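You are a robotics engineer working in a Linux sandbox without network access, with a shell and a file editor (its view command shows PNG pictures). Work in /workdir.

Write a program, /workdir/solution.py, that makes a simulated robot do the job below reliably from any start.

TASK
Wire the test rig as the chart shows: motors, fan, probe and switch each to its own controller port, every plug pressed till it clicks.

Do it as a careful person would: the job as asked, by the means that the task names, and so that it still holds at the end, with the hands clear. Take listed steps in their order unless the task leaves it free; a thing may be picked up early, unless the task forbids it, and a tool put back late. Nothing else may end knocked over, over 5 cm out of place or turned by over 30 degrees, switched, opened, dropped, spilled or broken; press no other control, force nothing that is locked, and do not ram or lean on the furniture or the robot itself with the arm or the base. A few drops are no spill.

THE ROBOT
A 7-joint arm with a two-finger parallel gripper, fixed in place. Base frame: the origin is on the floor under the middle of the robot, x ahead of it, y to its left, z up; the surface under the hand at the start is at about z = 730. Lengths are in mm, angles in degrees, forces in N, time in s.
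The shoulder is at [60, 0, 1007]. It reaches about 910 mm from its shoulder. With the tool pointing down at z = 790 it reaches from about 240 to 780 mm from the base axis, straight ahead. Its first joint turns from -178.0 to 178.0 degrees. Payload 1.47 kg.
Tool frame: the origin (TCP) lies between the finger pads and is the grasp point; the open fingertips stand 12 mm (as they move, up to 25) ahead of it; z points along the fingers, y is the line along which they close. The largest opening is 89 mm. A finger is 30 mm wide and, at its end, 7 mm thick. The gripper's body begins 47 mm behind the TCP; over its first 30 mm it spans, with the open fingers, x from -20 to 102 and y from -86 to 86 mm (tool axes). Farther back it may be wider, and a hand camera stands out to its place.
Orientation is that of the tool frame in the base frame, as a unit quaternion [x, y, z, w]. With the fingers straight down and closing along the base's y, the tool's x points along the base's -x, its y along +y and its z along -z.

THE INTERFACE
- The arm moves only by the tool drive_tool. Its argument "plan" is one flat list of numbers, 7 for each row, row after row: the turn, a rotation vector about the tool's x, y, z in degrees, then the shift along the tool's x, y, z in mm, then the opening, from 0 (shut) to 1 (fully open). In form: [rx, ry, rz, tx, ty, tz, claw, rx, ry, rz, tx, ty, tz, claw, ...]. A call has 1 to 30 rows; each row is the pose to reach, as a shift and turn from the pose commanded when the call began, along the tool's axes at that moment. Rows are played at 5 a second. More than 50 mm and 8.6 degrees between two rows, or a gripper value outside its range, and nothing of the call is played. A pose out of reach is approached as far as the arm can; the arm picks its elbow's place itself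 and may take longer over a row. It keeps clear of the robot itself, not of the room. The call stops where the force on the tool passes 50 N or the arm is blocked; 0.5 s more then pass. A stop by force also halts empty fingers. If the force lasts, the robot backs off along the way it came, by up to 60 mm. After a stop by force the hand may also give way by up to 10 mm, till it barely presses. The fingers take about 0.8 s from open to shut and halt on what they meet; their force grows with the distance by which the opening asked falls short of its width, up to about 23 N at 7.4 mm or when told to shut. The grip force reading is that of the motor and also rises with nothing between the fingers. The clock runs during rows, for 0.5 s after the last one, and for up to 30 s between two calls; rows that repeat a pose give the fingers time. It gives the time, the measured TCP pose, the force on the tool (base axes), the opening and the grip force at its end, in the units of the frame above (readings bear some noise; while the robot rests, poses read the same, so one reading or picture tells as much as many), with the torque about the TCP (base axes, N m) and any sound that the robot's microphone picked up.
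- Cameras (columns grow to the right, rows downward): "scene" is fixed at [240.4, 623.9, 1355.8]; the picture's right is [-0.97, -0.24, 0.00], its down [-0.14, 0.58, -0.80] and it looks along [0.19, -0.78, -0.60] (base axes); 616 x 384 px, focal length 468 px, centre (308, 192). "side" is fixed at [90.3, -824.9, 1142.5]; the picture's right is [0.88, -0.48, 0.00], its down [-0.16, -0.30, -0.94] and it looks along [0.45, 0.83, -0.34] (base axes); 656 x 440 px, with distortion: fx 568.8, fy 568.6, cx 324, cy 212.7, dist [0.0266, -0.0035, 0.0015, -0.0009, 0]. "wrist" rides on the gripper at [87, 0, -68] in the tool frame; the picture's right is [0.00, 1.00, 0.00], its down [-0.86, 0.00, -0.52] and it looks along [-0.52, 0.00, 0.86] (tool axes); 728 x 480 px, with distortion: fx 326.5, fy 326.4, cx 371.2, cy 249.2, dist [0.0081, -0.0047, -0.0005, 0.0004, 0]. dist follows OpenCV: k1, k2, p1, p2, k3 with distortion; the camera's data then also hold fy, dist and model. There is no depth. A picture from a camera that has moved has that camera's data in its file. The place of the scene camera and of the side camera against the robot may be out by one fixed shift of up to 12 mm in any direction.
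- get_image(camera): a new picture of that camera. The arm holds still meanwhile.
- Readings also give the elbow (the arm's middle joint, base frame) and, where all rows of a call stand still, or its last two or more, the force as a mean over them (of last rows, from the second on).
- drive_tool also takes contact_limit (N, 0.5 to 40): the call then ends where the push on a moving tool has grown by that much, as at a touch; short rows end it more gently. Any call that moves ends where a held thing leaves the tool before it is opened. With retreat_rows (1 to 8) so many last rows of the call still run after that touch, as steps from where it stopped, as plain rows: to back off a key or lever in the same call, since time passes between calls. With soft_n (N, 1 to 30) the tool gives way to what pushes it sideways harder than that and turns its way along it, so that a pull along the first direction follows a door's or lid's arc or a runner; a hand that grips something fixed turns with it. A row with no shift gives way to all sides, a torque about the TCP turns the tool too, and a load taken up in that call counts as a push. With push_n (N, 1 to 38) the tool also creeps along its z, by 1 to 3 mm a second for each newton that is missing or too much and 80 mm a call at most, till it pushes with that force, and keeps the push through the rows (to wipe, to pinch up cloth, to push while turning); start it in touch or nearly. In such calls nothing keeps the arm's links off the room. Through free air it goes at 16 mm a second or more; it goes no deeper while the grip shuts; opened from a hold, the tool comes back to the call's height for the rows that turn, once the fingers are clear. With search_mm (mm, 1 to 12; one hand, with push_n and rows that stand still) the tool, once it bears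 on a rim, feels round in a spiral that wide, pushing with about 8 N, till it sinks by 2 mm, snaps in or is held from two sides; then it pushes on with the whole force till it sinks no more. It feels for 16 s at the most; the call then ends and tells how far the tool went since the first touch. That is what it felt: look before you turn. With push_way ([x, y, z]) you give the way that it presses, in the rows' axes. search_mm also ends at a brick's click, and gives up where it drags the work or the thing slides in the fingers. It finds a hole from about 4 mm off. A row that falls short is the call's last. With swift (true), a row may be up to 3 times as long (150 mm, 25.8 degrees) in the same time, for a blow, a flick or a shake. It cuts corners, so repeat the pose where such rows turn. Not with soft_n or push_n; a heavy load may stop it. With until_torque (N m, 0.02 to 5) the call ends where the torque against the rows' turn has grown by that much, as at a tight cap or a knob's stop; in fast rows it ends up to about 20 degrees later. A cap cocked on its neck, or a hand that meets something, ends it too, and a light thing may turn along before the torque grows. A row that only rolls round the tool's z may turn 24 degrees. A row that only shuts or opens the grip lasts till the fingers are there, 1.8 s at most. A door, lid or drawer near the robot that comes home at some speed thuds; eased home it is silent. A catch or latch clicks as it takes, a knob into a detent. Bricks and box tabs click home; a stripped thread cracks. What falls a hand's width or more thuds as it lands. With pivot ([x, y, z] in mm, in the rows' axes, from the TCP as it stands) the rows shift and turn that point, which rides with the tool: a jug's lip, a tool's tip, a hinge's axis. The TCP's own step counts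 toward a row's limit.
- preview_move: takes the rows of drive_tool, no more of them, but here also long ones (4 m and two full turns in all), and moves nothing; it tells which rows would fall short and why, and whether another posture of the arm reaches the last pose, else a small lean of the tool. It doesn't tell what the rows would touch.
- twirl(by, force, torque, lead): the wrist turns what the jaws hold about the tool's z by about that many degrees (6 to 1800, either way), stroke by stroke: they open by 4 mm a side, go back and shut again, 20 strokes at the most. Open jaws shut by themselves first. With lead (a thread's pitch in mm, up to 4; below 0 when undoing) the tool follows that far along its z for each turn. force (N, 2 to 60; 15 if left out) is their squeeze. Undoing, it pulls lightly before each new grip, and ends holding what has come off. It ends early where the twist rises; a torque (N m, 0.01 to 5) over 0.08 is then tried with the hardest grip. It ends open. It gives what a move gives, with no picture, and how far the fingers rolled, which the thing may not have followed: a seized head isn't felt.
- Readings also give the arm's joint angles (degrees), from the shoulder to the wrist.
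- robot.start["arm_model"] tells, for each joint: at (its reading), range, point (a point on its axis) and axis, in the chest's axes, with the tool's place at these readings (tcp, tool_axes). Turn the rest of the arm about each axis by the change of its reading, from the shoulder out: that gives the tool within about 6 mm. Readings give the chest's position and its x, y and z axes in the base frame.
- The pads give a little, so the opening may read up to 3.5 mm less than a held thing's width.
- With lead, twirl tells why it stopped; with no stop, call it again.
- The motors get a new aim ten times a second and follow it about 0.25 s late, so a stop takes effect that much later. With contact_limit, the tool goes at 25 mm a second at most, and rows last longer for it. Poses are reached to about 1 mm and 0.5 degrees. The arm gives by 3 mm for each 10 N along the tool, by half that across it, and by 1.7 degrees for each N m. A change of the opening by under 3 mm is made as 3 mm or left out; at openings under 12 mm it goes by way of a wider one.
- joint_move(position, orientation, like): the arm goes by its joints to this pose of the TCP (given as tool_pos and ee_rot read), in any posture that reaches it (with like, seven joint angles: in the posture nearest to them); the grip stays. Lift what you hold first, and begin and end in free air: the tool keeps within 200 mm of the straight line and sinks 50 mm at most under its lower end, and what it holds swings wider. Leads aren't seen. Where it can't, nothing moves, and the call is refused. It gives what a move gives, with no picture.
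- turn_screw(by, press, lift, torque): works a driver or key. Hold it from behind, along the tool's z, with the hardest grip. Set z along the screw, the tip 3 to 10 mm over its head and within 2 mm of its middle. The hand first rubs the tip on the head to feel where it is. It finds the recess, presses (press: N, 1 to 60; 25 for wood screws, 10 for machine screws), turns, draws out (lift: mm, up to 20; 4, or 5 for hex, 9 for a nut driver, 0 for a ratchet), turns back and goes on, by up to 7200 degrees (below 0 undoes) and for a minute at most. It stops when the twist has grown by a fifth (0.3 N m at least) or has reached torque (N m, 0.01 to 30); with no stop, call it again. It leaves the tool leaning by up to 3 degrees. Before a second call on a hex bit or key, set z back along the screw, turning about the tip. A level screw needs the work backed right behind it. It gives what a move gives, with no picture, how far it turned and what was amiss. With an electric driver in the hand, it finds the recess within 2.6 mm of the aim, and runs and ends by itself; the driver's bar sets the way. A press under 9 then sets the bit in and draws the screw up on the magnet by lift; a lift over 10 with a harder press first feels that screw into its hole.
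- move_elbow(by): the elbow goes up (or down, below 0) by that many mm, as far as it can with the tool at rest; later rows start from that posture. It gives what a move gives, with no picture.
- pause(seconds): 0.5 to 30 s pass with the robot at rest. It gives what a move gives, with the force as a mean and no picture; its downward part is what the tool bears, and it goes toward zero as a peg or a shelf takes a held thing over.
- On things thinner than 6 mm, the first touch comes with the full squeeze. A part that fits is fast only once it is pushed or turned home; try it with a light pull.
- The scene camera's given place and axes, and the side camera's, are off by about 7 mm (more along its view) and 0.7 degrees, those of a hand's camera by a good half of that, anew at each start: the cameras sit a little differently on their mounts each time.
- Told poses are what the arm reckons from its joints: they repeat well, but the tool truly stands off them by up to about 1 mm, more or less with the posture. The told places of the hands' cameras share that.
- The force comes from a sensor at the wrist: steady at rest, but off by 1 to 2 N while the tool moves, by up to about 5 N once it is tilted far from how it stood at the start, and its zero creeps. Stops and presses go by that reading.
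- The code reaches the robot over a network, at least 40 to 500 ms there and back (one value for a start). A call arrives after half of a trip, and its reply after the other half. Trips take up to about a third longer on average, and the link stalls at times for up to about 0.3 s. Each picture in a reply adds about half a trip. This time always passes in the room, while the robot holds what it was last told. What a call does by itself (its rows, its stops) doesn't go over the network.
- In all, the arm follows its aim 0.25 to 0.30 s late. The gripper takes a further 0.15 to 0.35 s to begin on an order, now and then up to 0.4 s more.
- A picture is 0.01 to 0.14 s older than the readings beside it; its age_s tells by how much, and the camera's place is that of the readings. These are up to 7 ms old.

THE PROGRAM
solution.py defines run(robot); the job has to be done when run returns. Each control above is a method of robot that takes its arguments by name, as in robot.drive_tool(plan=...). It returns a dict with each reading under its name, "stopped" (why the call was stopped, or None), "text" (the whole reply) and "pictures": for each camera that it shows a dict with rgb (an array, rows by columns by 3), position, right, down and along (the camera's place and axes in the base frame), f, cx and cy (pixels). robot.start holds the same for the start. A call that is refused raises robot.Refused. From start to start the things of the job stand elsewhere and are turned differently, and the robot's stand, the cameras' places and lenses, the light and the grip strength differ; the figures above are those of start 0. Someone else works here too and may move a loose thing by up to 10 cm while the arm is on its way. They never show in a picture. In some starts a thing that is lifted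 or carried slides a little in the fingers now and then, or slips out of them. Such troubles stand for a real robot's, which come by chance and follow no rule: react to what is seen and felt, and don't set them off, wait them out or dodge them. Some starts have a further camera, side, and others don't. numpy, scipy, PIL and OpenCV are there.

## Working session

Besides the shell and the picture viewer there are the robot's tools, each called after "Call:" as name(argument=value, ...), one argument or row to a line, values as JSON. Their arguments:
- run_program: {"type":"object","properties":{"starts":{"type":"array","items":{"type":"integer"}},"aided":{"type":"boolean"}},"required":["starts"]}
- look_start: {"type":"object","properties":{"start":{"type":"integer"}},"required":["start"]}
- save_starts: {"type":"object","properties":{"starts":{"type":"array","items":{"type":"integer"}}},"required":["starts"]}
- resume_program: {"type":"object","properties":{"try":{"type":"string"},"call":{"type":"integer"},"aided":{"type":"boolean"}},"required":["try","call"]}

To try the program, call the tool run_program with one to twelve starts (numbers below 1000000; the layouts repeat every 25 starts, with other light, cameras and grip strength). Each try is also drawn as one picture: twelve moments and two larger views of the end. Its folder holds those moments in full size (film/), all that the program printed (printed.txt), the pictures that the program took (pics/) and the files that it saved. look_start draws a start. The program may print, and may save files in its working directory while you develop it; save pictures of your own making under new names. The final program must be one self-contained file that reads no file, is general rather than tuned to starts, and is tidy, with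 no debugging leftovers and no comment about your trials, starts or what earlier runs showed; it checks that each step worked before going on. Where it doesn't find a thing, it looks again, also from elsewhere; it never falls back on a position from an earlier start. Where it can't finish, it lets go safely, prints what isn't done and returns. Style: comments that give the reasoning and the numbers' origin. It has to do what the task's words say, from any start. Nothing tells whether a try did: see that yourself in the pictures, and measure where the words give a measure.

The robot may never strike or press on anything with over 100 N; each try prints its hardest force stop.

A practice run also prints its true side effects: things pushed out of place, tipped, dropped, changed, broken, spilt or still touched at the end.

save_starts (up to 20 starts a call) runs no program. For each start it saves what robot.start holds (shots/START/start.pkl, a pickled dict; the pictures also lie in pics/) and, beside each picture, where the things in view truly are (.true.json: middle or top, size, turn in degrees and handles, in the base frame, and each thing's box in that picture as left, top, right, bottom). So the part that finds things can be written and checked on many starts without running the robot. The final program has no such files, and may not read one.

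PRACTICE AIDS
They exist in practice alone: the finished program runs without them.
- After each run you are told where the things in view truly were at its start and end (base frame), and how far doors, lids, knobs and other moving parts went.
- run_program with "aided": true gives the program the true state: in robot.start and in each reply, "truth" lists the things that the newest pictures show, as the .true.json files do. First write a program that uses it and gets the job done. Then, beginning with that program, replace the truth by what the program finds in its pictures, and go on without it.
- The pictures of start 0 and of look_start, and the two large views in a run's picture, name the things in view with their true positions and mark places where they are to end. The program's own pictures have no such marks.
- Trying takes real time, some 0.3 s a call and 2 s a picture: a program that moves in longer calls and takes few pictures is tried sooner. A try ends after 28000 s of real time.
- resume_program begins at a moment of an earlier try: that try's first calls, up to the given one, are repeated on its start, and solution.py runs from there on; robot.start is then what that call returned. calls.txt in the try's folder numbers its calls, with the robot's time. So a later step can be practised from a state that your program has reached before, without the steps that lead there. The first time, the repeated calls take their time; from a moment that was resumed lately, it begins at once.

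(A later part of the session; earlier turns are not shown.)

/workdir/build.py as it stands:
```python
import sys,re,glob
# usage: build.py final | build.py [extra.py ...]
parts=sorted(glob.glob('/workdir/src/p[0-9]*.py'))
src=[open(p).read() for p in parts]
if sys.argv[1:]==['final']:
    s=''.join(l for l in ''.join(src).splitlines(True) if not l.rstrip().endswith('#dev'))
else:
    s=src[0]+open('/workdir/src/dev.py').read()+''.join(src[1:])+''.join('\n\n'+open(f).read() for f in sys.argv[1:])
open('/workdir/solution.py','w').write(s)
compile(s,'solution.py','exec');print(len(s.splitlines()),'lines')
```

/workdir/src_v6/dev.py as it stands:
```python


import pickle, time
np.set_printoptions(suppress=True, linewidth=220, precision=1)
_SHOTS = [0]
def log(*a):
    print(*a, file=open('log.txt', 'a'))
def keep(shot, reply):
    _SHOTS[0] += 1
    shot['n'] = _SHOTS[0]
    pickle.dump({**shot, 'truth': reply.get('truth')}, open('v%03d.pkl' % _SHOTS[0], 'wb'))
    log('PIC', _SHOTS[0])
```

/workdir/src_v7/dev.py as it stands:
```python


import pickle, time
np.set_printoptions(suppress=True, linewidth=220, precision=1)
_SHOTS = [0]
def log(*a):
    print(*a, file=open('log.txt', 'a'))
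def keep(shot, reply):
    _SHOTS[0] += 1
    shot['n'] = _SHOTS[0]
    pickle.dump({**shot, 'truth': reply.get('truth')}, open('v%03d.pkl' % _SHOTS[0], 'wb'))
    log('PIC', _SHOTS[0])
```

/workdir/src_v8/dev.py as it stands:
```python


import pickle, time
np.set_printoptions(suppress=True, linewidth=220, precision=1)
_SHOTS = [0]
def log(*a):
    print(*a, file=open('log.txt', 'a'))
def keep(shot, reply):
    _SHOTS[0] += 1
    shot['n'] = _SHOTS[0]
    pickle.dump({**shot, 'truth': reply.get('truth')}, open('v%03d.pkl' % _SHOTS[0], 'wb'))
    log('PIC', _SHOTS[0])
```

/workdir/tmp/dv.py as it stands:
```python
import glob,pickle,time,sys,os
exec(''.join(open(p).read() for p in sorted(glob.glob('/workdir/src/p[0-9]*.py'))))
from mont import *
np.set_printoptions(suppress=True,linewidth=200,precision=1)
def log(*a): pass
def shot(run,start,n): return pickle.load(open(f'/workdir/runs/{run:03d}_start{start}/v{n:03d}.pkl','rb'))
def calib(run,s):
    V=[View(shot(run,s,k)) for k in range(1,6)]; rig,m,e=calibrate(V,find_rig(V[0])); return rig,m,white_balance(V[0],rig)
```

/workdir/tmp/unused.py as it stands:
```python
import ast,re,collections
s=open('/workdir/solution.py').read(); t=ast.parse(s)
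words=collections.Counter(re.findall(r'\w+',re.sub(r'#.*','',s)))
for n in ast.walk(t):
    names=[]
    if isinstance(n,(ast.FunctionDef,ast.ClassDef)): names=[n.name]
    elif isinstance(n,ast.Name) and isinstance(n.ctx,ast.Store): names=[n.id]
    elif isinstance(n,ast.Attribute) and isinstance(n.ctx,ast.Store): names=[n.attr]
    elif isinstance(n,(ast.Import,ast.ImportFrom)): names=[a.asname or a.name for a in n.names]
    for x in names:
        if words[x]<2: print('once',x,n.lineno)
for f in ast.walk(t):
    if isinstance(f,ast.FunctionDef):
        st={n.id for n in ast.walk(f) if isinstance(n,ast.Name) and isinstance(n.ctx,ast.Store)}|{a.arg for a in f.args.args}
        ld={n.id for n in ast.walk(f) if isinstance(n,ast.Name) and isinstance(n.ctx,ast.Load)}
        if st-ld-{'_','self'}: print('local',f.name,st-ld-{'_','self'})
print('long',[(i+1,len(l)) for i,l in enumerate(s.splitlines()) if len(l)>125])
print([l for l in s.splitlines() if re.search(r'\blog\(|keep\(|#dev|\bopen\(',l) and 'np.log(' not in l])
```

```bash
cd /workdir; (sed -n 1,37p src/p4*; sed -n 70,225p src/p4*; sed -n 275,400p src/p4*) | grep -v "#dev"
```

```text
# ---------------------------------------------------------------- the plugs

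BAND_EDGES = ((-9.5, 1), (-13.5, -1))       # along the plug frame's x, and the way to the white

# Spots on and around a plug's upper face: x and y in the plug frame. They keep
# near the middle line, since the band of a rolled plug looks slanted.
SPOTS = {
    "front": [(-6, -2), (-6, 2), (-3, -2.5), (-3, 2.5), (0, 0), (3, 0)],
    "band": [(-11.5, -1.5), (-11.5, 1.5)],
    "back": [(-15, -2), (-15, 2)],
    "left": [(-6, 12), (-2, 12), (4, 11)],
    "right": [(-6, -12), (-2, -12), (4, -11)],
    "ahead": [(12, -2), (12, 2)],
    "cable": [(x, y) for x in (-21, -25, -29) for y in (-2, 0, 2)],
    "flanks": [(x, y) for y in (-7, 7) for x in (-25, -29)],
}
SPOT_POINTS = np.array([(x, y, -5.0 * (part in ("cable", "flanks"))) for part in SPOTS for x, y in SPOTS[part]])
PARTS = dict(zip(SPOTS, np.split(np.arange(len(SPOT_POINTS)), np.cumsum([len(spots) for spots in SPOTS.values()]))))


def likeness(samples):
    """How much the lightness at the SPOT_POINTS (first index) looks like a plug, 0 to 1:
    an even white head that stands out all round, a dark band, white, a cable."""
    light = {part: samples[index] for part, index in PARTS.items()}
    front, band = light["front"].min(0), light["band"].max(0)
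    cable = light["cable"].reshape(3, 3, -1).min(1).max(0)
    terms = [(front - band) / 0.35,
             (light["back"].mean(0) - band + 0.08) / 0.22,
             (light["flanks"].reshape(2, 2, -1).mean(1).max(0) - cable) / 0.3,
             (front - light["front"].max(0) + 0.5) / 0.25]
    terms += [(front - light[side].mean(0) + 0.08) / 0.28 for side in ("left", "right", "ahead")]
    terms = np.clip(terms, 0.02, 1)
    return np.sqrt(terms[:4].prod(0) * terms[4:].mean(0) * np.sqrt(terms[4:].min(0)))


def likeness_at(view, tops, axes):
    """Likeness of plugs whose upper faces end at tops, and whether the view shows them."""
    pixels = view.project((SPOT_POINTS @ axes.T)[:, None] + tops)
    seen = view.clear(pixels[np.r_[PARTS["front"], PARTS["band"], PARTS["cable"]]], 1).all(0)
    return likeness(sample(view.light, pixels)), seen


COLOURS = ("black", "red", "blue", "yellow")


def tints(rgb):
    """How red, blue and yellow these colours are, 0 to 1. Each tint begins just beyond the wood's."""
    r, g, b = np.moveaxis(np.log(rgb), -1, 0)
    return np.clip([(r - g - 0.25) / 0.25, (b - r - 0.1) / 0.25, (g - b - 0.4) / 0.3], 0, 1)


def colour_of(views, plug):
    """By the votes of short lines across the band and the cable. Blur pales a colour,
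    so each line counts with its strongest tint; black is dark without any."""
    votes, steps = np.zeros(4), np.linspace(-1, 1, 5)[:, None]
    for view in views:
        toward = unit((view.position - plug.p) @ plug.axes * vec(0, 1, 1))
        face, aside = toward / max(abs(toward[1:]) / vec(BODY_WIDTH, BODY_HEIGHT) * 2), np.cross((1, 0, 0), toward)
        lines = [face + (-5, 0, 0) + 3 * steps * aside]     # the head, for its white
        lines += 2 * [face + y * aside + (steps - 11.5) * (1, 0, 0) for y in (-3, 0, 3)]
        lines += [vec(x, 0, 0) + 3 * steps * aside for x in (-20, -22, -24, -26)]
        rgb = sample(view.rgb, view.project(plug.p + np.array(lines) @ plug.axes.T)) + 5
        rgb = rgb[1:] / np.median(rgb[0], 0)
        tint, dark = tints(rgb).max(2), np.clip((-np.log(rgb.max(2)) - 0.4) / 0.5, 0, 1).max(1)
        votes += np.r_[dark @ (1 - tint.max(0)), tint.sum(1)]
    return COLOURS[votes.argmax()]


def spot_plugs(view, xs, ys, z):
    """Likely plugs on a plan of the level z with 1 mm cells: likeness, top, yaw.
    One that tilts away from the camera looks shorter."""
    (top, seen), (low, _) = (view.plan(view.light, xs, ys, level) for level in (z, z - BODY_HEIGHT / 2))
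    top, low = (cv2.GaussianBlur(plan, (0, 0), 0.5) for plan in (top, low))
    both = np.r_[top.ravel(), low.ravel()]
    seen[:32] = seen[-32:] = seen[:, :32] = seen[:, -32:] = False
    # Only white cells, lighter than the bench and with no colour, are worth the test.
    brightest = view.plan(view.rgb, xs, ys, z)[0].max(2)
    light = cv2.erode(top, np.ones((3, 3))) > np.minimum(cv2.blur(top, (61, 61)), np.median(top[seen]) + 0.3) + 0.08
    cells = np.flatnonzero(seen & light & (top > np.median(top[seen])) & (top > np.log(brightest + 20) - 0.3))
    best, best_yaw = np.zeros(top.size, np.float32), np.zeros(top.size)
    for length, yaw in product((1, 0.75), range(0, 360, 10)):
        x, y, below = np.round(SPOT_POINTS * (length, 1, 1) @ plug_axes(yaw).T).astype(int).T
        steps = x * len(ys) + y + top.size * (below < 0)
        score = likeness(both[steps[:, None] + cells]) * (0.6 + 0.4 * length)
        better = score > best[cells]
        best[cells[better]], best_yaw[cells[better]] = score[better], yaw
    best = cv2.GaussianBlur(best.reshape(top.shape), (0, 0), 0.7)
    peaks = np.argwhere((best > 0.3) & (best == cv2.dilate(best, np.ones((11, 11)))))
    return [(best[i, j], vec(xs[i], ys[j], z), best_yaw[i * len(ys) + j]) for i, j in peaks]


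def plug_edges(plug):
    """Points on the edges of the one or two faces that are turned up, the ways to their
    lighter sides, and their faces' normals. Other faces, in shade, match the wood."""
    body, nose = vec(0, BODY_WIDTH, BODY_HEIGHT) / 2, vec(0, NOSE_WIDTH[plug.colour], 6) / 2
    ahead, up, rows = vec(1, 0, 0), unit(plug.axes[2] * (0, 1, 1) + 1e-6), []
    for face in (vec(0, 0, 1), vec(0, 1, 0), vec(0, 0, -1), vec(0, -1, 0)):
        if up @ face < 0.3:
            continue
        across = np.cross(face, ahead)
        marks = [(x, t, body, way * ahead) for x, way in BAND_EDGES for t in np.linspace(-0.7, 0.7, 6)]
        marks += [(-BODY_LENGTH, t, body, ahead) for t in (-0.7, -0.5, 0.5, 0.7)]
        marks += [(NOSE_LENGTH, t, nose, -ahead) for t in np.linspace(-0.6, 0.6, 4)]
        for side in (-1, 1):
            if side * up @ across < 0.3:
                marks += [(x, side, body, -side * across) for x in np.linspace(-8, -1.5, 6)]
                marks += [(x, side, nose, -side * across) for x in np.linspace(2.5, 5.5, 3)]
        rows += [(x * ahead + (face + t * across) * size, lighter, face) for x, t, size, lighter in marks]
    return np.array(rows).swapaxes(0, 1)


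def fit_plug(views, plug, spread):
    """Fit the plug's edges to the views. spread: how far it may be off ahead, aside and up,
    and in roll, dip and yaw. Its score becomes the share of edge points that are met."""
    level, x = plug_axes(plug.yaw), np.zeros(6)

    def posed(x):
        return plug.moved(level @ x[:3], level @ x[3:])

    for reach, slide in ((2, 2.5), (1.5, 0), (1.2, 0)):
        now = posed(x)
        points, lighter, faces = plug_edges(now)
        found, visible = [], 0
        for view in views:
            toward = view.position - now.p
            facing = faces @ now.axes.T @ unit(toward) > 0.25
            P = now.p + points[facing] @ now.axes.T
            across, normals = lighter[facing] @ now.axes.T, faces[facing] @ now.axes.T
            index, uv, normal = view.edges(P, across, normals, reach, int(slide * view.f[0] / np.linalg.norm(toward)))
            found.append((view, points[facing][index], uv, normal))
            visible += view.clear(view.project(P), 4).sum()

        def errors(x):
            at = posed(x)
            return np.concatenate([((view.project(at.p + local @ at.axes.T) - uv) * normal).sum(1)
                                   for view, local, uv, normal in found] + [x / spread])

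        x = robust_fit(errors, x, 0.5, 3)
    fitted = posed(x)
    fitted.score = (abs(errors(x)[:-6]) < 0.7).sum() / max(visible, 20)
    return fitted


def fit_rolled(views, middle, yaw, dip, spread):
    """The best fit over all rolls: a twisted cable leaves a plug lying on any edge."""
    best, colour = None, colour_of(views, Plug(None, middle, plug_axes(yaw, dip)).slid(BODY_LENGTH / 2))
    for roll in (0, 90, 30, -30, 60, -60):
        plug = fit_plug(views, Plug(colour, middle, plug_axes(yaw, dip, roll)).slid(BODY_LENGTH / 2), spread)
        if best is None or plug.score > best.score + 0.03:
            best = plug
        if best.score > 0.9 or (roll == 90 and best.score < 0.45):
            break
    best.colour = colour_of(views, best)
    return best


def place_plug(views, view, top, yaw, rig):
    """The plug that one view shows at top, with its height and dip from the other views;
    None if they do not bear it out. If no other shows it, it lies on what is under it."""
    ray = unit(top - view.position)
    tops = top + np.outer(BENCH_Z + np.arange(8.5, 110, 1.5) - top[2], ray / ray[2])
    afloat = np.minimum(0.03 * abs(tops[:, 2] - BODY_HEIGHT - rig.support(tops)), 0.3)
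    options = []
    for slope in (0, 0.4, -0.4, 0.9, 1.8):
        # All these directions look the same in the first view.
        nose = unit(heading(yaw) + slope * ray)
        axes = plug_axes(bearing(nose), -np.degrees(np.arcsin(nose[2])))
        scores, seen = np.array([likeness_at(other, tops, axes) for other in views]).swapaxes(0, 1)
        merit = gaussian_filter((np.maximum(scores - 0.3, -0.15) * seen).sum(0), 1) - afloat - 0.15 * (slope != 0)
        k = merit.argmax()
        showing = [other for other, ok in zip(views, seen[:, k] * (scores[:, k] > 0.15)) if ok]
        if merit[k] > 0.2 and len(showing) > (slope != 0):
            options.append((merit[k], Plug(None, tops[k] - axes[:, 2] * BODY_HEIGHT / 2, axes), showing))
    if not options:
        return None
    _, guess, showing = max(options, key=lambda option: option[0])
    spread = vec(6, 6, 6, 40, 40, 40) if len(showing) > 1 else vec(6, 6, 1, 30, 4, 40)
    plug = fit_rolled(showing, guess.middle, guess.yaw, guess.dip, spread)
    # On the rig, much looks like a plug from one side. On the bare bench little else does,
    # and a cable may hide part of it.
    if rig.support(plug.middle) == BENCH_Z and not among_devices(rig, plug.middle):
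        return plug if plug.score > (0.5 if len(showing) > 2 else 0.7) else None
    return plug if len(showing) > 1 and plug.score > 0.7 + 0.1 * among_devices(rig, plug.middle) else None


def among_devices(rig, p):
    x, y, _ = rig.local(p)
    return x > 66 and abs(y) < 175


# ---------------------------------------------------------------- the cables

def bench_maps(views, rig):
    """Plans of the bench: for each colour, how much a cell looks like such a cable; and
    each cell's distance from anything that is not bare, seen wood."""
    cables, odd, count = 0, 0, 0
    for view in views:
        plan, seen = view.plan(view.rgb, *rig.plan_axes(), BENCH_Z + 2)
        # Coloured cables are bright in one channel at least; black ones in none.
        ridge = cv2.morphologyEx(np.log(plan.max(2) + 20), cv2.MORPH_BLACKHAT, np.ones((9, 9)))
        light = cv2.GaussianBlur(np.log(plan.min(2) + 20), (0, 0), 1)
        marked = abs(light - cv2.blur(light, (21, 21))) > 0.2
        wood = cv2.blur(plan[..., 0] - 1.15 * plan[..., 2], (5, 5)) > 0
        cables = cables + seen * np.vstack([[np.minimum(ridge / 0.5, 1)], tints(plan + 10)])
        odd, count = odd + seen * (marked | ~wood), count + seen
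    bare = (count > 0) & (odd < 0.5 * count)
    return (dict(zip(COLOURS, np.where(count > 0, cables / np.maximum(count, 1), 0.6))),
            cv2.distanceTransform(bare.astype(np.uint8), cv2.DIST_L2, 3))


def on_plan(plan, rig, points):
    xs, ys = rig.plan_axes()
    return map_coordinates(plan, [points[..., 0] - xs[0], points[..., 1] - ys[0]], order=1)


def is_hemmed(plug, cables, rig):
    """Whether a cable runs where the fingers come down beside a plug on the bench. They
    would stand on it, or take it along."""
    beside = [[(x, side * y, 0) for y in np.arange(9.5, 22) for side in (1, -1)] for x in (-19, -16, -13, -10)]
    points = plug.p + beside @ plug_axes(plug.yaw).T
    likest = np.max([on_plan(plan, rig, points) for plan in cables.values()], (0, 2))
    # A cable reads 1, the plug's own shadow up to 0.8.
    return (likest > 0.9).sum() > 1 and (rig.support(points) == BENCH_Z).all()


def trace(plug, others, cables, rig):
    """The plug at the other end of a lead that lies flat, and the track to it; None twice if there
    is none. A beam of gently bending tracks follows the cable for the lead's length."""
    step, bends = 4.0, vec(-18, -9, -3, 0, 3, 9, 18)
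    tracks, way, score = plug.point(-22, 0, 0)[None, None, :2], vec(plug.yaw + 180), vec(0)
    best = (0.62, None, None)       # least mean likeness along a true track
    for k in range(1, int((LEAD_LENGTH + 15) / step)):
        way = (way[:, None] + bends).ravel()
        at = np.repeat(tracks[:, -1], len(bends), 0) + step * np.c_[np.cos(np.radians(way)), np.sin(np.radians(way))]
        score = (score[:, None] - (bends / 35) ** 2).ravel() + on_plan(cables[plug.colour], rig, at)
        order = np.argsort(-score)
        cells = np.round(at[order] / 2) @ (1e6, 1e3) + np.round(way[order] % 360 / 12)
        kept = order[np.sort(np.unique(cells, return_index=True)[1])[:500]]
        at, way, score = at[kept], way[kept], score[kept]
        tracks = np.hstack([tracks[kept // len(bends)], at[:, None]])
        for other in others if k * step > LEAD_LENGTH - 50 else []:
            arrived = (np.linalg.norm(at - other.point(-24, 0, 0)[:2], axis=1) < 5) & (abs(wrap(way - other.yaw)) < 45)
            if other is not plug and arrived.any() and score[arrived.argmax()] / k > best[0]:
                best = (score[arrived.argmax()] / k, other, tracks[arrived.argmax()])
    return best[1:]


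class Lead:
    """A lead that lies flat: its plugs, and its line from nose to nose in steps of 1 mm."""

    def __init__(self, plugs, track):
        self.colour, self.plugs = plugs[0].colour, plugs
        first, last = (plug.p[:2] + np.outer(np.arange(NOSE_LENGTH, -22, -1), plug.axes[:2, 0]) for plug in plugs)
        cable = np.linspace(track[:-1], track[1:], 4, endpoint=False, axis=1).reshape(-1, 2)
        self.line = np.vstack([first, cable, last[::-1]])

    def breaks(self, view):
        """The cable's colour in the view, and how far each step of the line is from showing
        it; nan where the view does not reach. The plugs count as unbroken."""
        way = gaussian_filter(np.gradient(self.line, axis=0), (3, 0))
        aside = way[:, ::-1] * (1, -1) / np.linalg.norm(way, axis=1)[:, None]
        strip = self.line[:, None] + aside[:, None] * np.linspace(-3.5, 3.5, 11)[:, None]
        uv = view.project(np.dstack([strip, np.full(strip.shape[:2], BENCH_Z + 3.5)]))
        rgb, seen = sample(view.rgb, uv), view.clear(uv, 2).all(1)
        # Every cable is darker than the wood in one channel at least.
        cores = rgb[np.arange(len(rgb)), rgb.min(2).argmin(1)]
        own = np.median(cores[seen] if seen.any() else cores, 0)
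        off = np.linalg.norm(rgb - own, axis=2).min(1)
        off[:26] = off[-26:] = 0
        return own, np.where(seen, off, np.nan)

    def is_crossed_by(self, start, yaw, length):
        along, aside = ((self.line - start) @ plug_axes(yaw)[:2, :2]).T
        return ((aside[1:] * aside[:-1] <= 0) & (along[1:] > 0) & (along[1:] < length)).any()


def crossings(views, leads):
    """Where two leads cross: their colours, the upper first, each with the step on its line.
    The lower one's colour breaks off there; side by side, neither does."""
    found, breaks = [], {lead: [lead.breaks(view) for view in views] for lead in leads}
    for a, b in combinations(leads, 2):
        zones, count = label(cdist(a.line, b.line) < 4.5)
        for i, j in (np.nonzero(zones == zone + 1) for zone in range(count)):
            votes = np.array([(off_b[j].max() - off_a[i].max()) / np.linalg.norm(own_a - own_b)
                              for (own_a, off_a), (own_b, off_b) in zip(breaks[a], breaks[b])])
            vote = np.nansum(votes) / max(1, np.isfinite(votes).sum())
            if abs(vote) > 0.25:
                found.append([(a.colour, int(i.mean())), (b.colour, int(j.mean()))][::1 if vote > 0 else -1])
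    return found


def weave(pairs):
    """Of these pairs of an upper and a lower colour, how many even the best order goes against."""
    return min(sum(order.index(upper) > order.index(lower) for upper, lower in pairs) for order in permutations(COLOURS))


def twin_of(plug, others):
    """A lead that is folded in two has its plugs side by side, about 45 mm apart."""
    return next((other for other in others if other is not plug and other.colour == plug.colour
                 and np.linalg.norm(other.p - plug.p) < 65 and abs(wrap(other.yaw - plug.yaw)) < 20), None)
```

```bash
cd /workdir && cp -r src src_v9 && python build.py && cd tmp && timeout 400 python sim.py 2>&1 | tail -30
```

```text
1982 lines
-16 0 the blue plug did not go in
5 25 the blue plug did not go in
20 -45 the blue plug did not go in
[np.float64(1.0), np.float64(1.6)]
WIRE height probe 209
HEMMED
WIRE end switch 265
UNWEAVE black [np.float64(-7.8), np.float64(-7.7), np.float64(-6.9)]
UNWEAVE red [np.float64(-5.3), np.float64(-2.2), np.float64(0.2)]
UNWEAVE black [np.float64(0.2), np.float64(0.3), np.float64(1.1)]
UNWEAVE red [np.float64(2.7), np.float64(5.8), np.float64(8.2)]
UNWEAVE black [np.float64(8.2), np.float64(8.3), np.float64(9.1)]
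UNWEAVE red [np.float64(10.7), np.float64(13.8), np.float64(16.2)]
WIRE extruder motor 399
WIRE cooling fan 440
TROUBLE the red plug cannot reach its socket in this grip
TROUBLE the red plug cannot reach its socket in this grip
WIRE gantry motor 540
TROUBLE no plug could be brought home in the socket at (0, 48, 40)
Trouble: no plug could be brought home in the socket at (0, 48, 40).
WIRE bed motor 755
TROUBLE no plug could be brought home in the socket at (0, 80, 40)
Trouble: no plug could be brought home in the socket at (0, 80, 40).
WIRE gantry motor 968
TROUBLE no plug could be brought home in the socket at (0, 48, 40)
Trouble: no plug could be brought home in the socket at (0, 48, 40).
WIRE bed motor 1181
TROUBLE no plug could be brought home in the socket at (0, 80, 40)
Trouble: no plug could be brought home in the socket at (0, 80, 40).
8 61.89812350273132
```

```bash
cd /workdir && python build.py final && python tmp/unused.py; wc solution.py; grep -n "#dev\|open(\|pickle\|log(" solution.py | head; cp solution.py final_v9.py; sed -n 1,330p solution.py
```

```text
1928 lines
long []
[]
  1928  13714 100334 solution.py
293:        self.light = np.log(self.rgb.min(2) + 20)
624:    r, g, b = np.moveaxis(np.log(rgb), -1, 0)
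640:        tint, dark = tints(rgb).max(2), np.clip((-np.log(rgb.max(2)) - 0.4) / 0.5, 0, 1).max(1)
655:    cells = np.flatnonzero(seen & light & (top > np.median(top[seen])) & (top > np.log(brightest + 20) - 0.3))
823:        ridge = cv2.morphologyEx(np.log(plan.max(2) + 20), cv2.MORPH_BLACKHAT, np.ones((9, 9)))
824:        light = cv2.GaussianBlur(np.log(plan.min(2) + 20), (0, 0), 1)
"""Wire the test rig as its chart shows.

The hand camera finds the rig and is calibrated on it. Then, lead by lead, one plug goes
into its controller port and the other into its device: a plug is found in several views,
laid out on free bench if it cannot be gripped as it lies, picked with a leaning hand, turned
nose down, and felt into its socket. It counts as home only when its click is heard.

Lengths are in mm, angles in degrees, forces in N.
"""
import re
from itertools import accumulate, combinations, islice, permutations, product

import cv2
import numpy as np
from scipy.ndimage import gaussian_filter, label, map_coordinates
from scipy.optimize import least_squares
from scipy.spatial.distance import cdist
from scipy.spatial.transform import Rotation

# ---------------------------------------------------------------- geometry

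UP = np.array([0.0, 0.0, 1.0])


def vec(*values):
    return np.array(values, float)


def unit(v):
    return v / np.linalg.norm(v)


def heading(degrees):
    """Level unit vector, turned from the base's x."""
    return vec(np.cos(np.radians(degrees)), np.sin(np.radians(degrees)), 0)


def bearing(v):
    return np.degrees(np.arctan2(v[1], v[0]))


def wrap(degrees):
    return (degrees + 180) % 360 - 180


def turn(rotvec):
    """Rotation matrix of a rotation vector in degrees."""
    return cv2.Rodrigues(np.radians(np.array(rotvec, float)))[0]


def turn_of(R):
    return Rotation.from_matrix(R).as_rotvec(degrees=True)


def plug_axes(yaw, dip=0.0, roll=0.0):
    """Axes (nose, side, top) of a plug that heads to yaw with its nose dipped."""
    return turn([0, 0, yaw]) @ turn([0, dip, 0]) @ turn([roll, 0, 0])


def hand_axes(axes, lean):
    """Tool axes for a grip on a plug's sides. With lean 0 the fingers point at
    its top face, with 90 along its nose; the camera is on the side of the top."""
    c, s = np.cos(np.radians(lean)), np.sin(np.radians(lean))
    return axes @ np.array([[c, 0, s], [0, -1, 0], [s, 0, -c]])


# ------------------------------------------------- the things (measured, mm)

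# Rig frame: origin on the bench under the middle of the controller's row of
# ports, x toward the devices, y along the row. Sizes were triangulated from
# hand-camera pictures.
BENCH_Z = 730.0
PLATE_TOP, CONTROLLER_TOP = 12.0, 38.0
NOSE_WIDTH = {"black": 12.0, "red": 7.0, "blue": 9.5, "yellow": 9.5}

# The chart: device -> lead colour, controller port, device socket (mouths).
WIRING = {
    "extruder motor": ("black", (0, 16, 40), (122, 140, 62)),    # port EXTR
    "cooling fan": ("red", (0, -16, 40), (122, 84, 34)),         # port FAN
    "bed motor": ("black", (0, 80, 40), (122, 28, 62)),          # port BED
    "height probe": ("blue", (0, -80, 40), (122, -28, 34)),      # port PROBE
    "gantry motor": ("black", (0, 48, 40), (122, -84, 62)),      # port GANTRY
    "end switch": ("yellow", (0, -48, 40), (122, -140, 34)),     # port STOP
}

# Plug frame: origin in the middle of the shoulder, x along the nose.
BODY_LENGTH, BODY_WIDTH, BODY_HEIGHT, NOSE_LENGTH = 16.0, 14.0, 10.0, 7.0
LEAD_LENGTH = 400.0


# The hand: tool frame.
FULL_OPENING = 89.0
CAMERA = vec(87, 0, -68)


# ---------------------------------------------------------------- the arm

class Trouble(Exception):
    """A step did not work; the job tries again from a fresh look."""


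class Awkward(Trouble):
    """A plug cannot be gripped as it lies."""


class Snag(Awkward):
    """Carried from where it lay, a plug's lead catches on something."""


class Kinematics:
    """The arm's joints. Postures are chosen here, because a chain of straight moves
    would wind the wrist up against its limits. q is a posture or a stack of them."""

    def __init__(self, start):
        model = start["arm_model"]
        chest, axes = vec(*start["chest position"]), np.array(start["chest axes"], float)
        points = np.vstack([model["point"], model["tcp"]]) @ axes + chest
        self.zero, self.base, self.links = np.array(model["at"], float), points[0], np.diff(points, axis=0)
        self.axes = np.array([unit(a) for a in model["axis"] @ axes])
        self.crosses = np.cross(np.eye(3), self.axes[:, None])      # as matrices, for Rodrigues' formula
        self.R = Rotation.from_matrix((model["tool_axes"] @ axes).T).as_matrix()
        self.low, self.high = np.array(model["range"], float).T + [[4], [-4]]
        # Elbow and wrist stay bent one way, and short of where the robot stops to spare itself.
        self.low[[3, 5]], self.high[[1, 3, 5]] = (8, 10), (85, 176, 140)

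    def forward(self, q):
        """TCP, tool axes, and a point and the direction of each joint's axis."""
        angle = np.radians(q - self.zero)[..., None, None]
        turns = np.eye(3) + np.sin(angle) * self.crosses + (1 - np.cos(angle)) * (self.crosses @ self.crosses)
        frames = np.stack(list(accumulate(np.moveaxis(turns, -3, 0), np.matmul)), -3)
        links, axes = ((frames @ local[..., None])[..., 0] for local in (self.links, self.axes))
        ends = self.base + links.cumsum(-2)
        return ends[..., 6, :], frames[..., 6, :, :] @ self.R, ends - links, axes

    def off_centre(self, q):
        return (2 * q - self.low - self.high) / (self.high - self.low)

    def inverse(self, p, R, q, rounds):
        """Postures for a pose near each of q, and which were found. Spare freedom shuns the limits."""
        i, j = [1, 2, 0], [2, 0, 1]
        for k in range(rounds):
            tcp, now, points, axes = self.forward(q)
            left, levers = R @ now.swapaxes(1, 2), (tcp[:, None] - points) / 300
            axis = (left[:, j, i] - left[:, i, j]) / 2
            sine = np.linalg.norm(axis, axis=1) + 1e-9
            angle = np.arctan2(sine, (left.trace(0, 1, 2) - 1) / 2)
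            error = np.hstack([(p - tcp) / 300, axis * (angle / sine)[:, None]])[..., None]
            J = np.dstack([axes[..., i] * levers[..., j] - axes[..., j] * levers[..., i], axes]).swapaxes(1, 2)
            pull = -0.3 * self.off_centre(q) ** 5 * (k < rounds - 6)
            for _ in range(2):      # the second time without the joints that run into a limit
                inverse = J.swapaxes(1, 2) @ np.linalg.inv(J @ J.swapaxes(1, 2) + 1e-4 * np.eye(6))
                step = (inverse @ (error - J @ pull[..., None]))[..., 0] + pull
                free = ~np.where(step < 0, q <= self.low, q >= self.high)
                if free.all():
                    break
                J, pull = J * free[:, None], pull * free
            q = np.clip(q + np.degrees(step / np.maximum(1, abs(step).max(1, keepdims=True) / 0.4)), self.low, self.high)
        return q, np.linalg.norm(error, axis=(1, 2)) < 0.003

    def strain(self, q):
        """Small for a posture with room in every joint and the elbow high and in line."""
        first, second, third = np.moveaxis(q, -1, 0)[:3]
        low = np.maximum(0, BENCH_Z + 300 - self.forward(q)[2][..., 3, 2]) / 50
        # The robot refuses joint moves that end with the elbow far back on the left, or far out to one side.
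        back = np.maximum(0, -25 - second) / 15 * (third > 10)
        out = np.interp(abs(first), (85, 95, 120, 150), (0, 1, 1, 4)) * (second > 30)
        return (self.off_centre(q) ** 6).sum(-1) + (third / 150) ** 2 + low + back + out

    def extend(self, chains, poses):
        """The chains of postures, led on through the poses; those that break are dropped."""
        for pose in poses:
            if len(chains):
                q, found = self.inverse(*pose, chains[:, -1], 20)
                chains = np.hstack([chains, q[:, None]])[found]
        # Where a pose needs quite another posture, the change begins at the poses before it.
        for k in range(-2, -len(poses) - 1, -1) if len(chains) else ():
            sudden = abs(chains[:, k + 1] - chains[:, k]).max(1) > 45
            if sudden.any():
                q, found = self.inverse(*poses[k], (chains[:, k - 1] + 2 * chains[:, k + 1]) / 3, 12)
                chains[sudden & found, k] = q[sudden & found]
        # Between two postures the tool must stay near the straight line.
        tcp, midway = self.forward(chains)[0], self.forward((chains[:, 1:] + chains[:, :-1]) / 2)[0]
        stray = np.linalg.norm(midway - (tcp[:, 1:] + tcp[:, :-1]) / 2, axis=2).max(1, initial=0)
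        return chains[(stray < 45) & (abs(np.diff(chains, axis=1)).max((1, 2), initial=0) < 110)]

    def follow(self, poses, q):
        """An unbroken chain of postures that leads on from q through the poses, or None.
        Near a joint's limit it may take a swing of the elbow to get under way."""
        first, found = self.inverse(*poses[0], q + np.outer((0, 1, -1, 2, -2, 3, -3), (12, 0, -12, 0, 0, 0, 0)), 20)
        chains = self.extend(np.stack([np.broadcast_to(q, first.shape), first], 1)[found], poses[1:])
        return next((list(chain[1:]) for chain in chains), None)

    def postures(self, poses, now, key=0):
        """The least strained chain of postures through the poses, solved outward
        from the one numbered key, and its cost; None and infinity if there is none."""
        az = bearing(poses[key][0])
        seeds = [now, vec(az, 0, 0, 120, 0, 60, 0)]
        for s in (1, -1):
            seeds += [vec(az, 20, 0, 120, -s * 90, 70, s * 150),
                      vec(az + s * 50, 50, -s * 50, 120, -s * 30, 60, s * 140),
                      vec(az - s * 40, 50, s * 50, 100, -s * 50, 120, s * 160)]
        q, found = self.inverse(*poses[key], np.array(seeds), 36)
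        chains = self.extend(self.extend(q[found, None], poses[:key][::-1])[:, ::-1], poses[key + 1:])
        costs = self.strain(chains).max(1) + abs(chains[:, 0] - now).max(1) / 600
        return (list(chains[costs.argmin()]), costs.min()) if (costs < 4.5).any() else (None, np.inf)


class Arm:
    """Moves in base coordinates, and the newest readings."""

    def __init__(self, robot):
        self.robot = robot
        self.kinematics = Kinematics(robot.start)
        self.sounds = []
        self.note(robot.start)
        self.claw = min(1.0, self.opening / FULL_OPENING)

    def note(self, reply):
        self.p = vec(*reply["tool_pos"])
        self.R = Rotation.from_quat(reply["ee_rot"]).as_matrix()
        self.q = vec(*reply["joint angles"])
        self.force = vec(*reply["contact_force"])
        self.opening = reply["opening"]
        self.stopped = reply.get("stopped")
        self.touched = "force" in (self.stopped or "")
        self.time = reply["time"]
        self.sounds += re.findall(r"snap|pop", str(reply.get("heard")))

    def shift(self, by, turned=(0, 0, 0), step=30.0, hold=0, **options):
        """Straight move in rows of at most step mm and 7 degrees. False if stopped."""
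        whole = np.r_[self.R.T @ turned, self.R.T @ by]
        rows = max(1, int(np.ceil(max(np.linalg.norm(by) / step, np.linalg.norm(turned) / 7))))
        rows = min(rows, 30 - hold)
        plan = [[*(whole * min(k + 1, rows) / rows), self.claw] for k in range(rows + hold)]
        self.note(self.robot.drive_tool(plan=np.ravel(plan).tolist(), **options))
        return not self.stopped

    def move(self, p, R=None, **options):
        """Measured from where the tool is, so each move also takes out the last one's error."""
        return self.shift(p - self.p, turn_of((self.R if R is None else R) @ self.R.T), **options)

    def grip(self, opening):
        if opening / FULL_OPENING != self.claw:
            self.claw = opening / FULL_OPENING
            self.shift(np.zeros(3), hold=3)

    def swing(self, q):
        """By the joints to the posture q. If that is refused, the tool follows
        the same way in straight pieces, which ends near that posture too."""
        p, R = self.kinematics.forward(q)[:2]
        try:
            self.note(self.robot.joint_move(position=p.tolist(), like=q.tolist(),
                                            orientation=Rotation.from_matrix(R).as_quat().tolist()))
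        except self.robot.Refused:
            start, pieces = self.q, int(abs(q - self.q).max() / 35) + 1
            for k in range(1, pieces + 1):
                self.move(*self.kinematics.forward(start + (q - start) * k / pieces)[:2], step=20)
                if self.stopped:
                    break
        if self.stopped:
            raise Trouble(f"a move was stopped ({self.stopped})")

    def pass_through(self, poses, pull=np.inf):
        """By the joints through all of these poses but the last, which is only prepared for.
        Returns the poses passed: it ends early where the force on the tool is over pull."""
        chain = None
        for k, pose in enumerate(poses[:-1]):
            if k and np.linalg.norm(self.force) > pull:
                return poses[:k]
            chain = chain or self.kinematics.follow(poses[k:], self.q)
            if chain:
                self.swing(chain[0])
                chain = chain[1:] if abs(self.q - chain[0]).max() < 15 else None
            elif not self.move(*pose, step=15):
                raise Trouble(f"a move was stopped ({self.stopped})")
        return poses[:-1]

    def picture(self):
        reply = self.robot.get_image(camera="wrist")
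        shot = {**reply["pictures"]["wrist"], "tcp": self.p, "tool": self.R, "opening": self.opening}
        return shot


# ---------------------------------------------------------------- pictures

class View:
    """A picture with its camera, corrected by the calibrated mount error."""

    def __init__(self, picture, mount=np.zeros(6), gain=np.ones(3)):
        self.picture = picture
        self.rgb = picture["rgb"].astype(np.float32) * gain.astype(np.float32)
        # Only white is light in all three channels; the log cancels shadows.
        self.light = np.log(self.rgb.min(2) + 20)
        self.slopes = [gaussian_filter(self.rgb.min(2), 0.8, order=order) for order in ((0, 1), (1, 0))]
        self.f = vec(picture["f"], picture.get("fy", picture["f"]))
        self.centre = vec(picture["cx"], picture["cy"])
        self.dist = np.array(picture.get("dist", np.zeros(5)), float)
        told = np.c_[picture["right"], picture["down"], picture["along"]]
        self.told = Rotation.from_matrix(told).as_matrix()
        self.set_mount(mount)

    def set_mount(self, mount):
        self.position = self.picture["position"] + self.told @ mount[:3]
        self.R = self.told @ turn(mount[3:])

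    def project(self, points):
        q = (points - self.position) @ self.R
        depth = np.maximum(q[..., 2], 1.0)
        # The lens model only holds near the picture, so far points are clipped.
        x, y = np.clip(q[..., 0] / depth, -2, 2), np.clip(q[..., 1] / depth, -2, 2)
        k1, k2, p1, p2, k3 = self.dist
        r2 = x * x + y * y
        k = 1 + r2 * (k1 + r2 * (k2 + r2 * k3))
        xd = x * k + 2 * p1 * x * y + p2 * (r2 + 2 * x * x)
        yd = y * k + p1 * (r2 + 2 * y * y) + 2 * p2 * x * y
        return np.stack([xd, yd], -1) * self.f + self.centre

    def ray(self, pixel):
        K = np.array([[self.f[0], 0, self.centre[0]], [0, self.f[1], self.centre[1]], [0, 0, 1]])
        x, y = cv2.undistortPoints(np.array(pixel, float).reshape(1, 1, 2), K, self.dist).ravel()
        return unit(self.R @ vec(x, y, 1))

    def clear(self, uv, margin=6):
        """Pixels inside the picture that the fingers do not hide. Their outline
        was read off pictures; the linkage flares out from row 385 on."""
        u, v = uv[..., 0], uv[..., 1]
        h, w = self.rgb.shape[:2]
        opening = self.picture["opening"]
        aside = abs(u - self.project(self.picture["tcp"])[0])
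        fingers = (v > 272) & (aside > 1.15 * opening - 4) & (aside < 62 + 1.3 * (opening + np.maximum(0, v - 385)))
```

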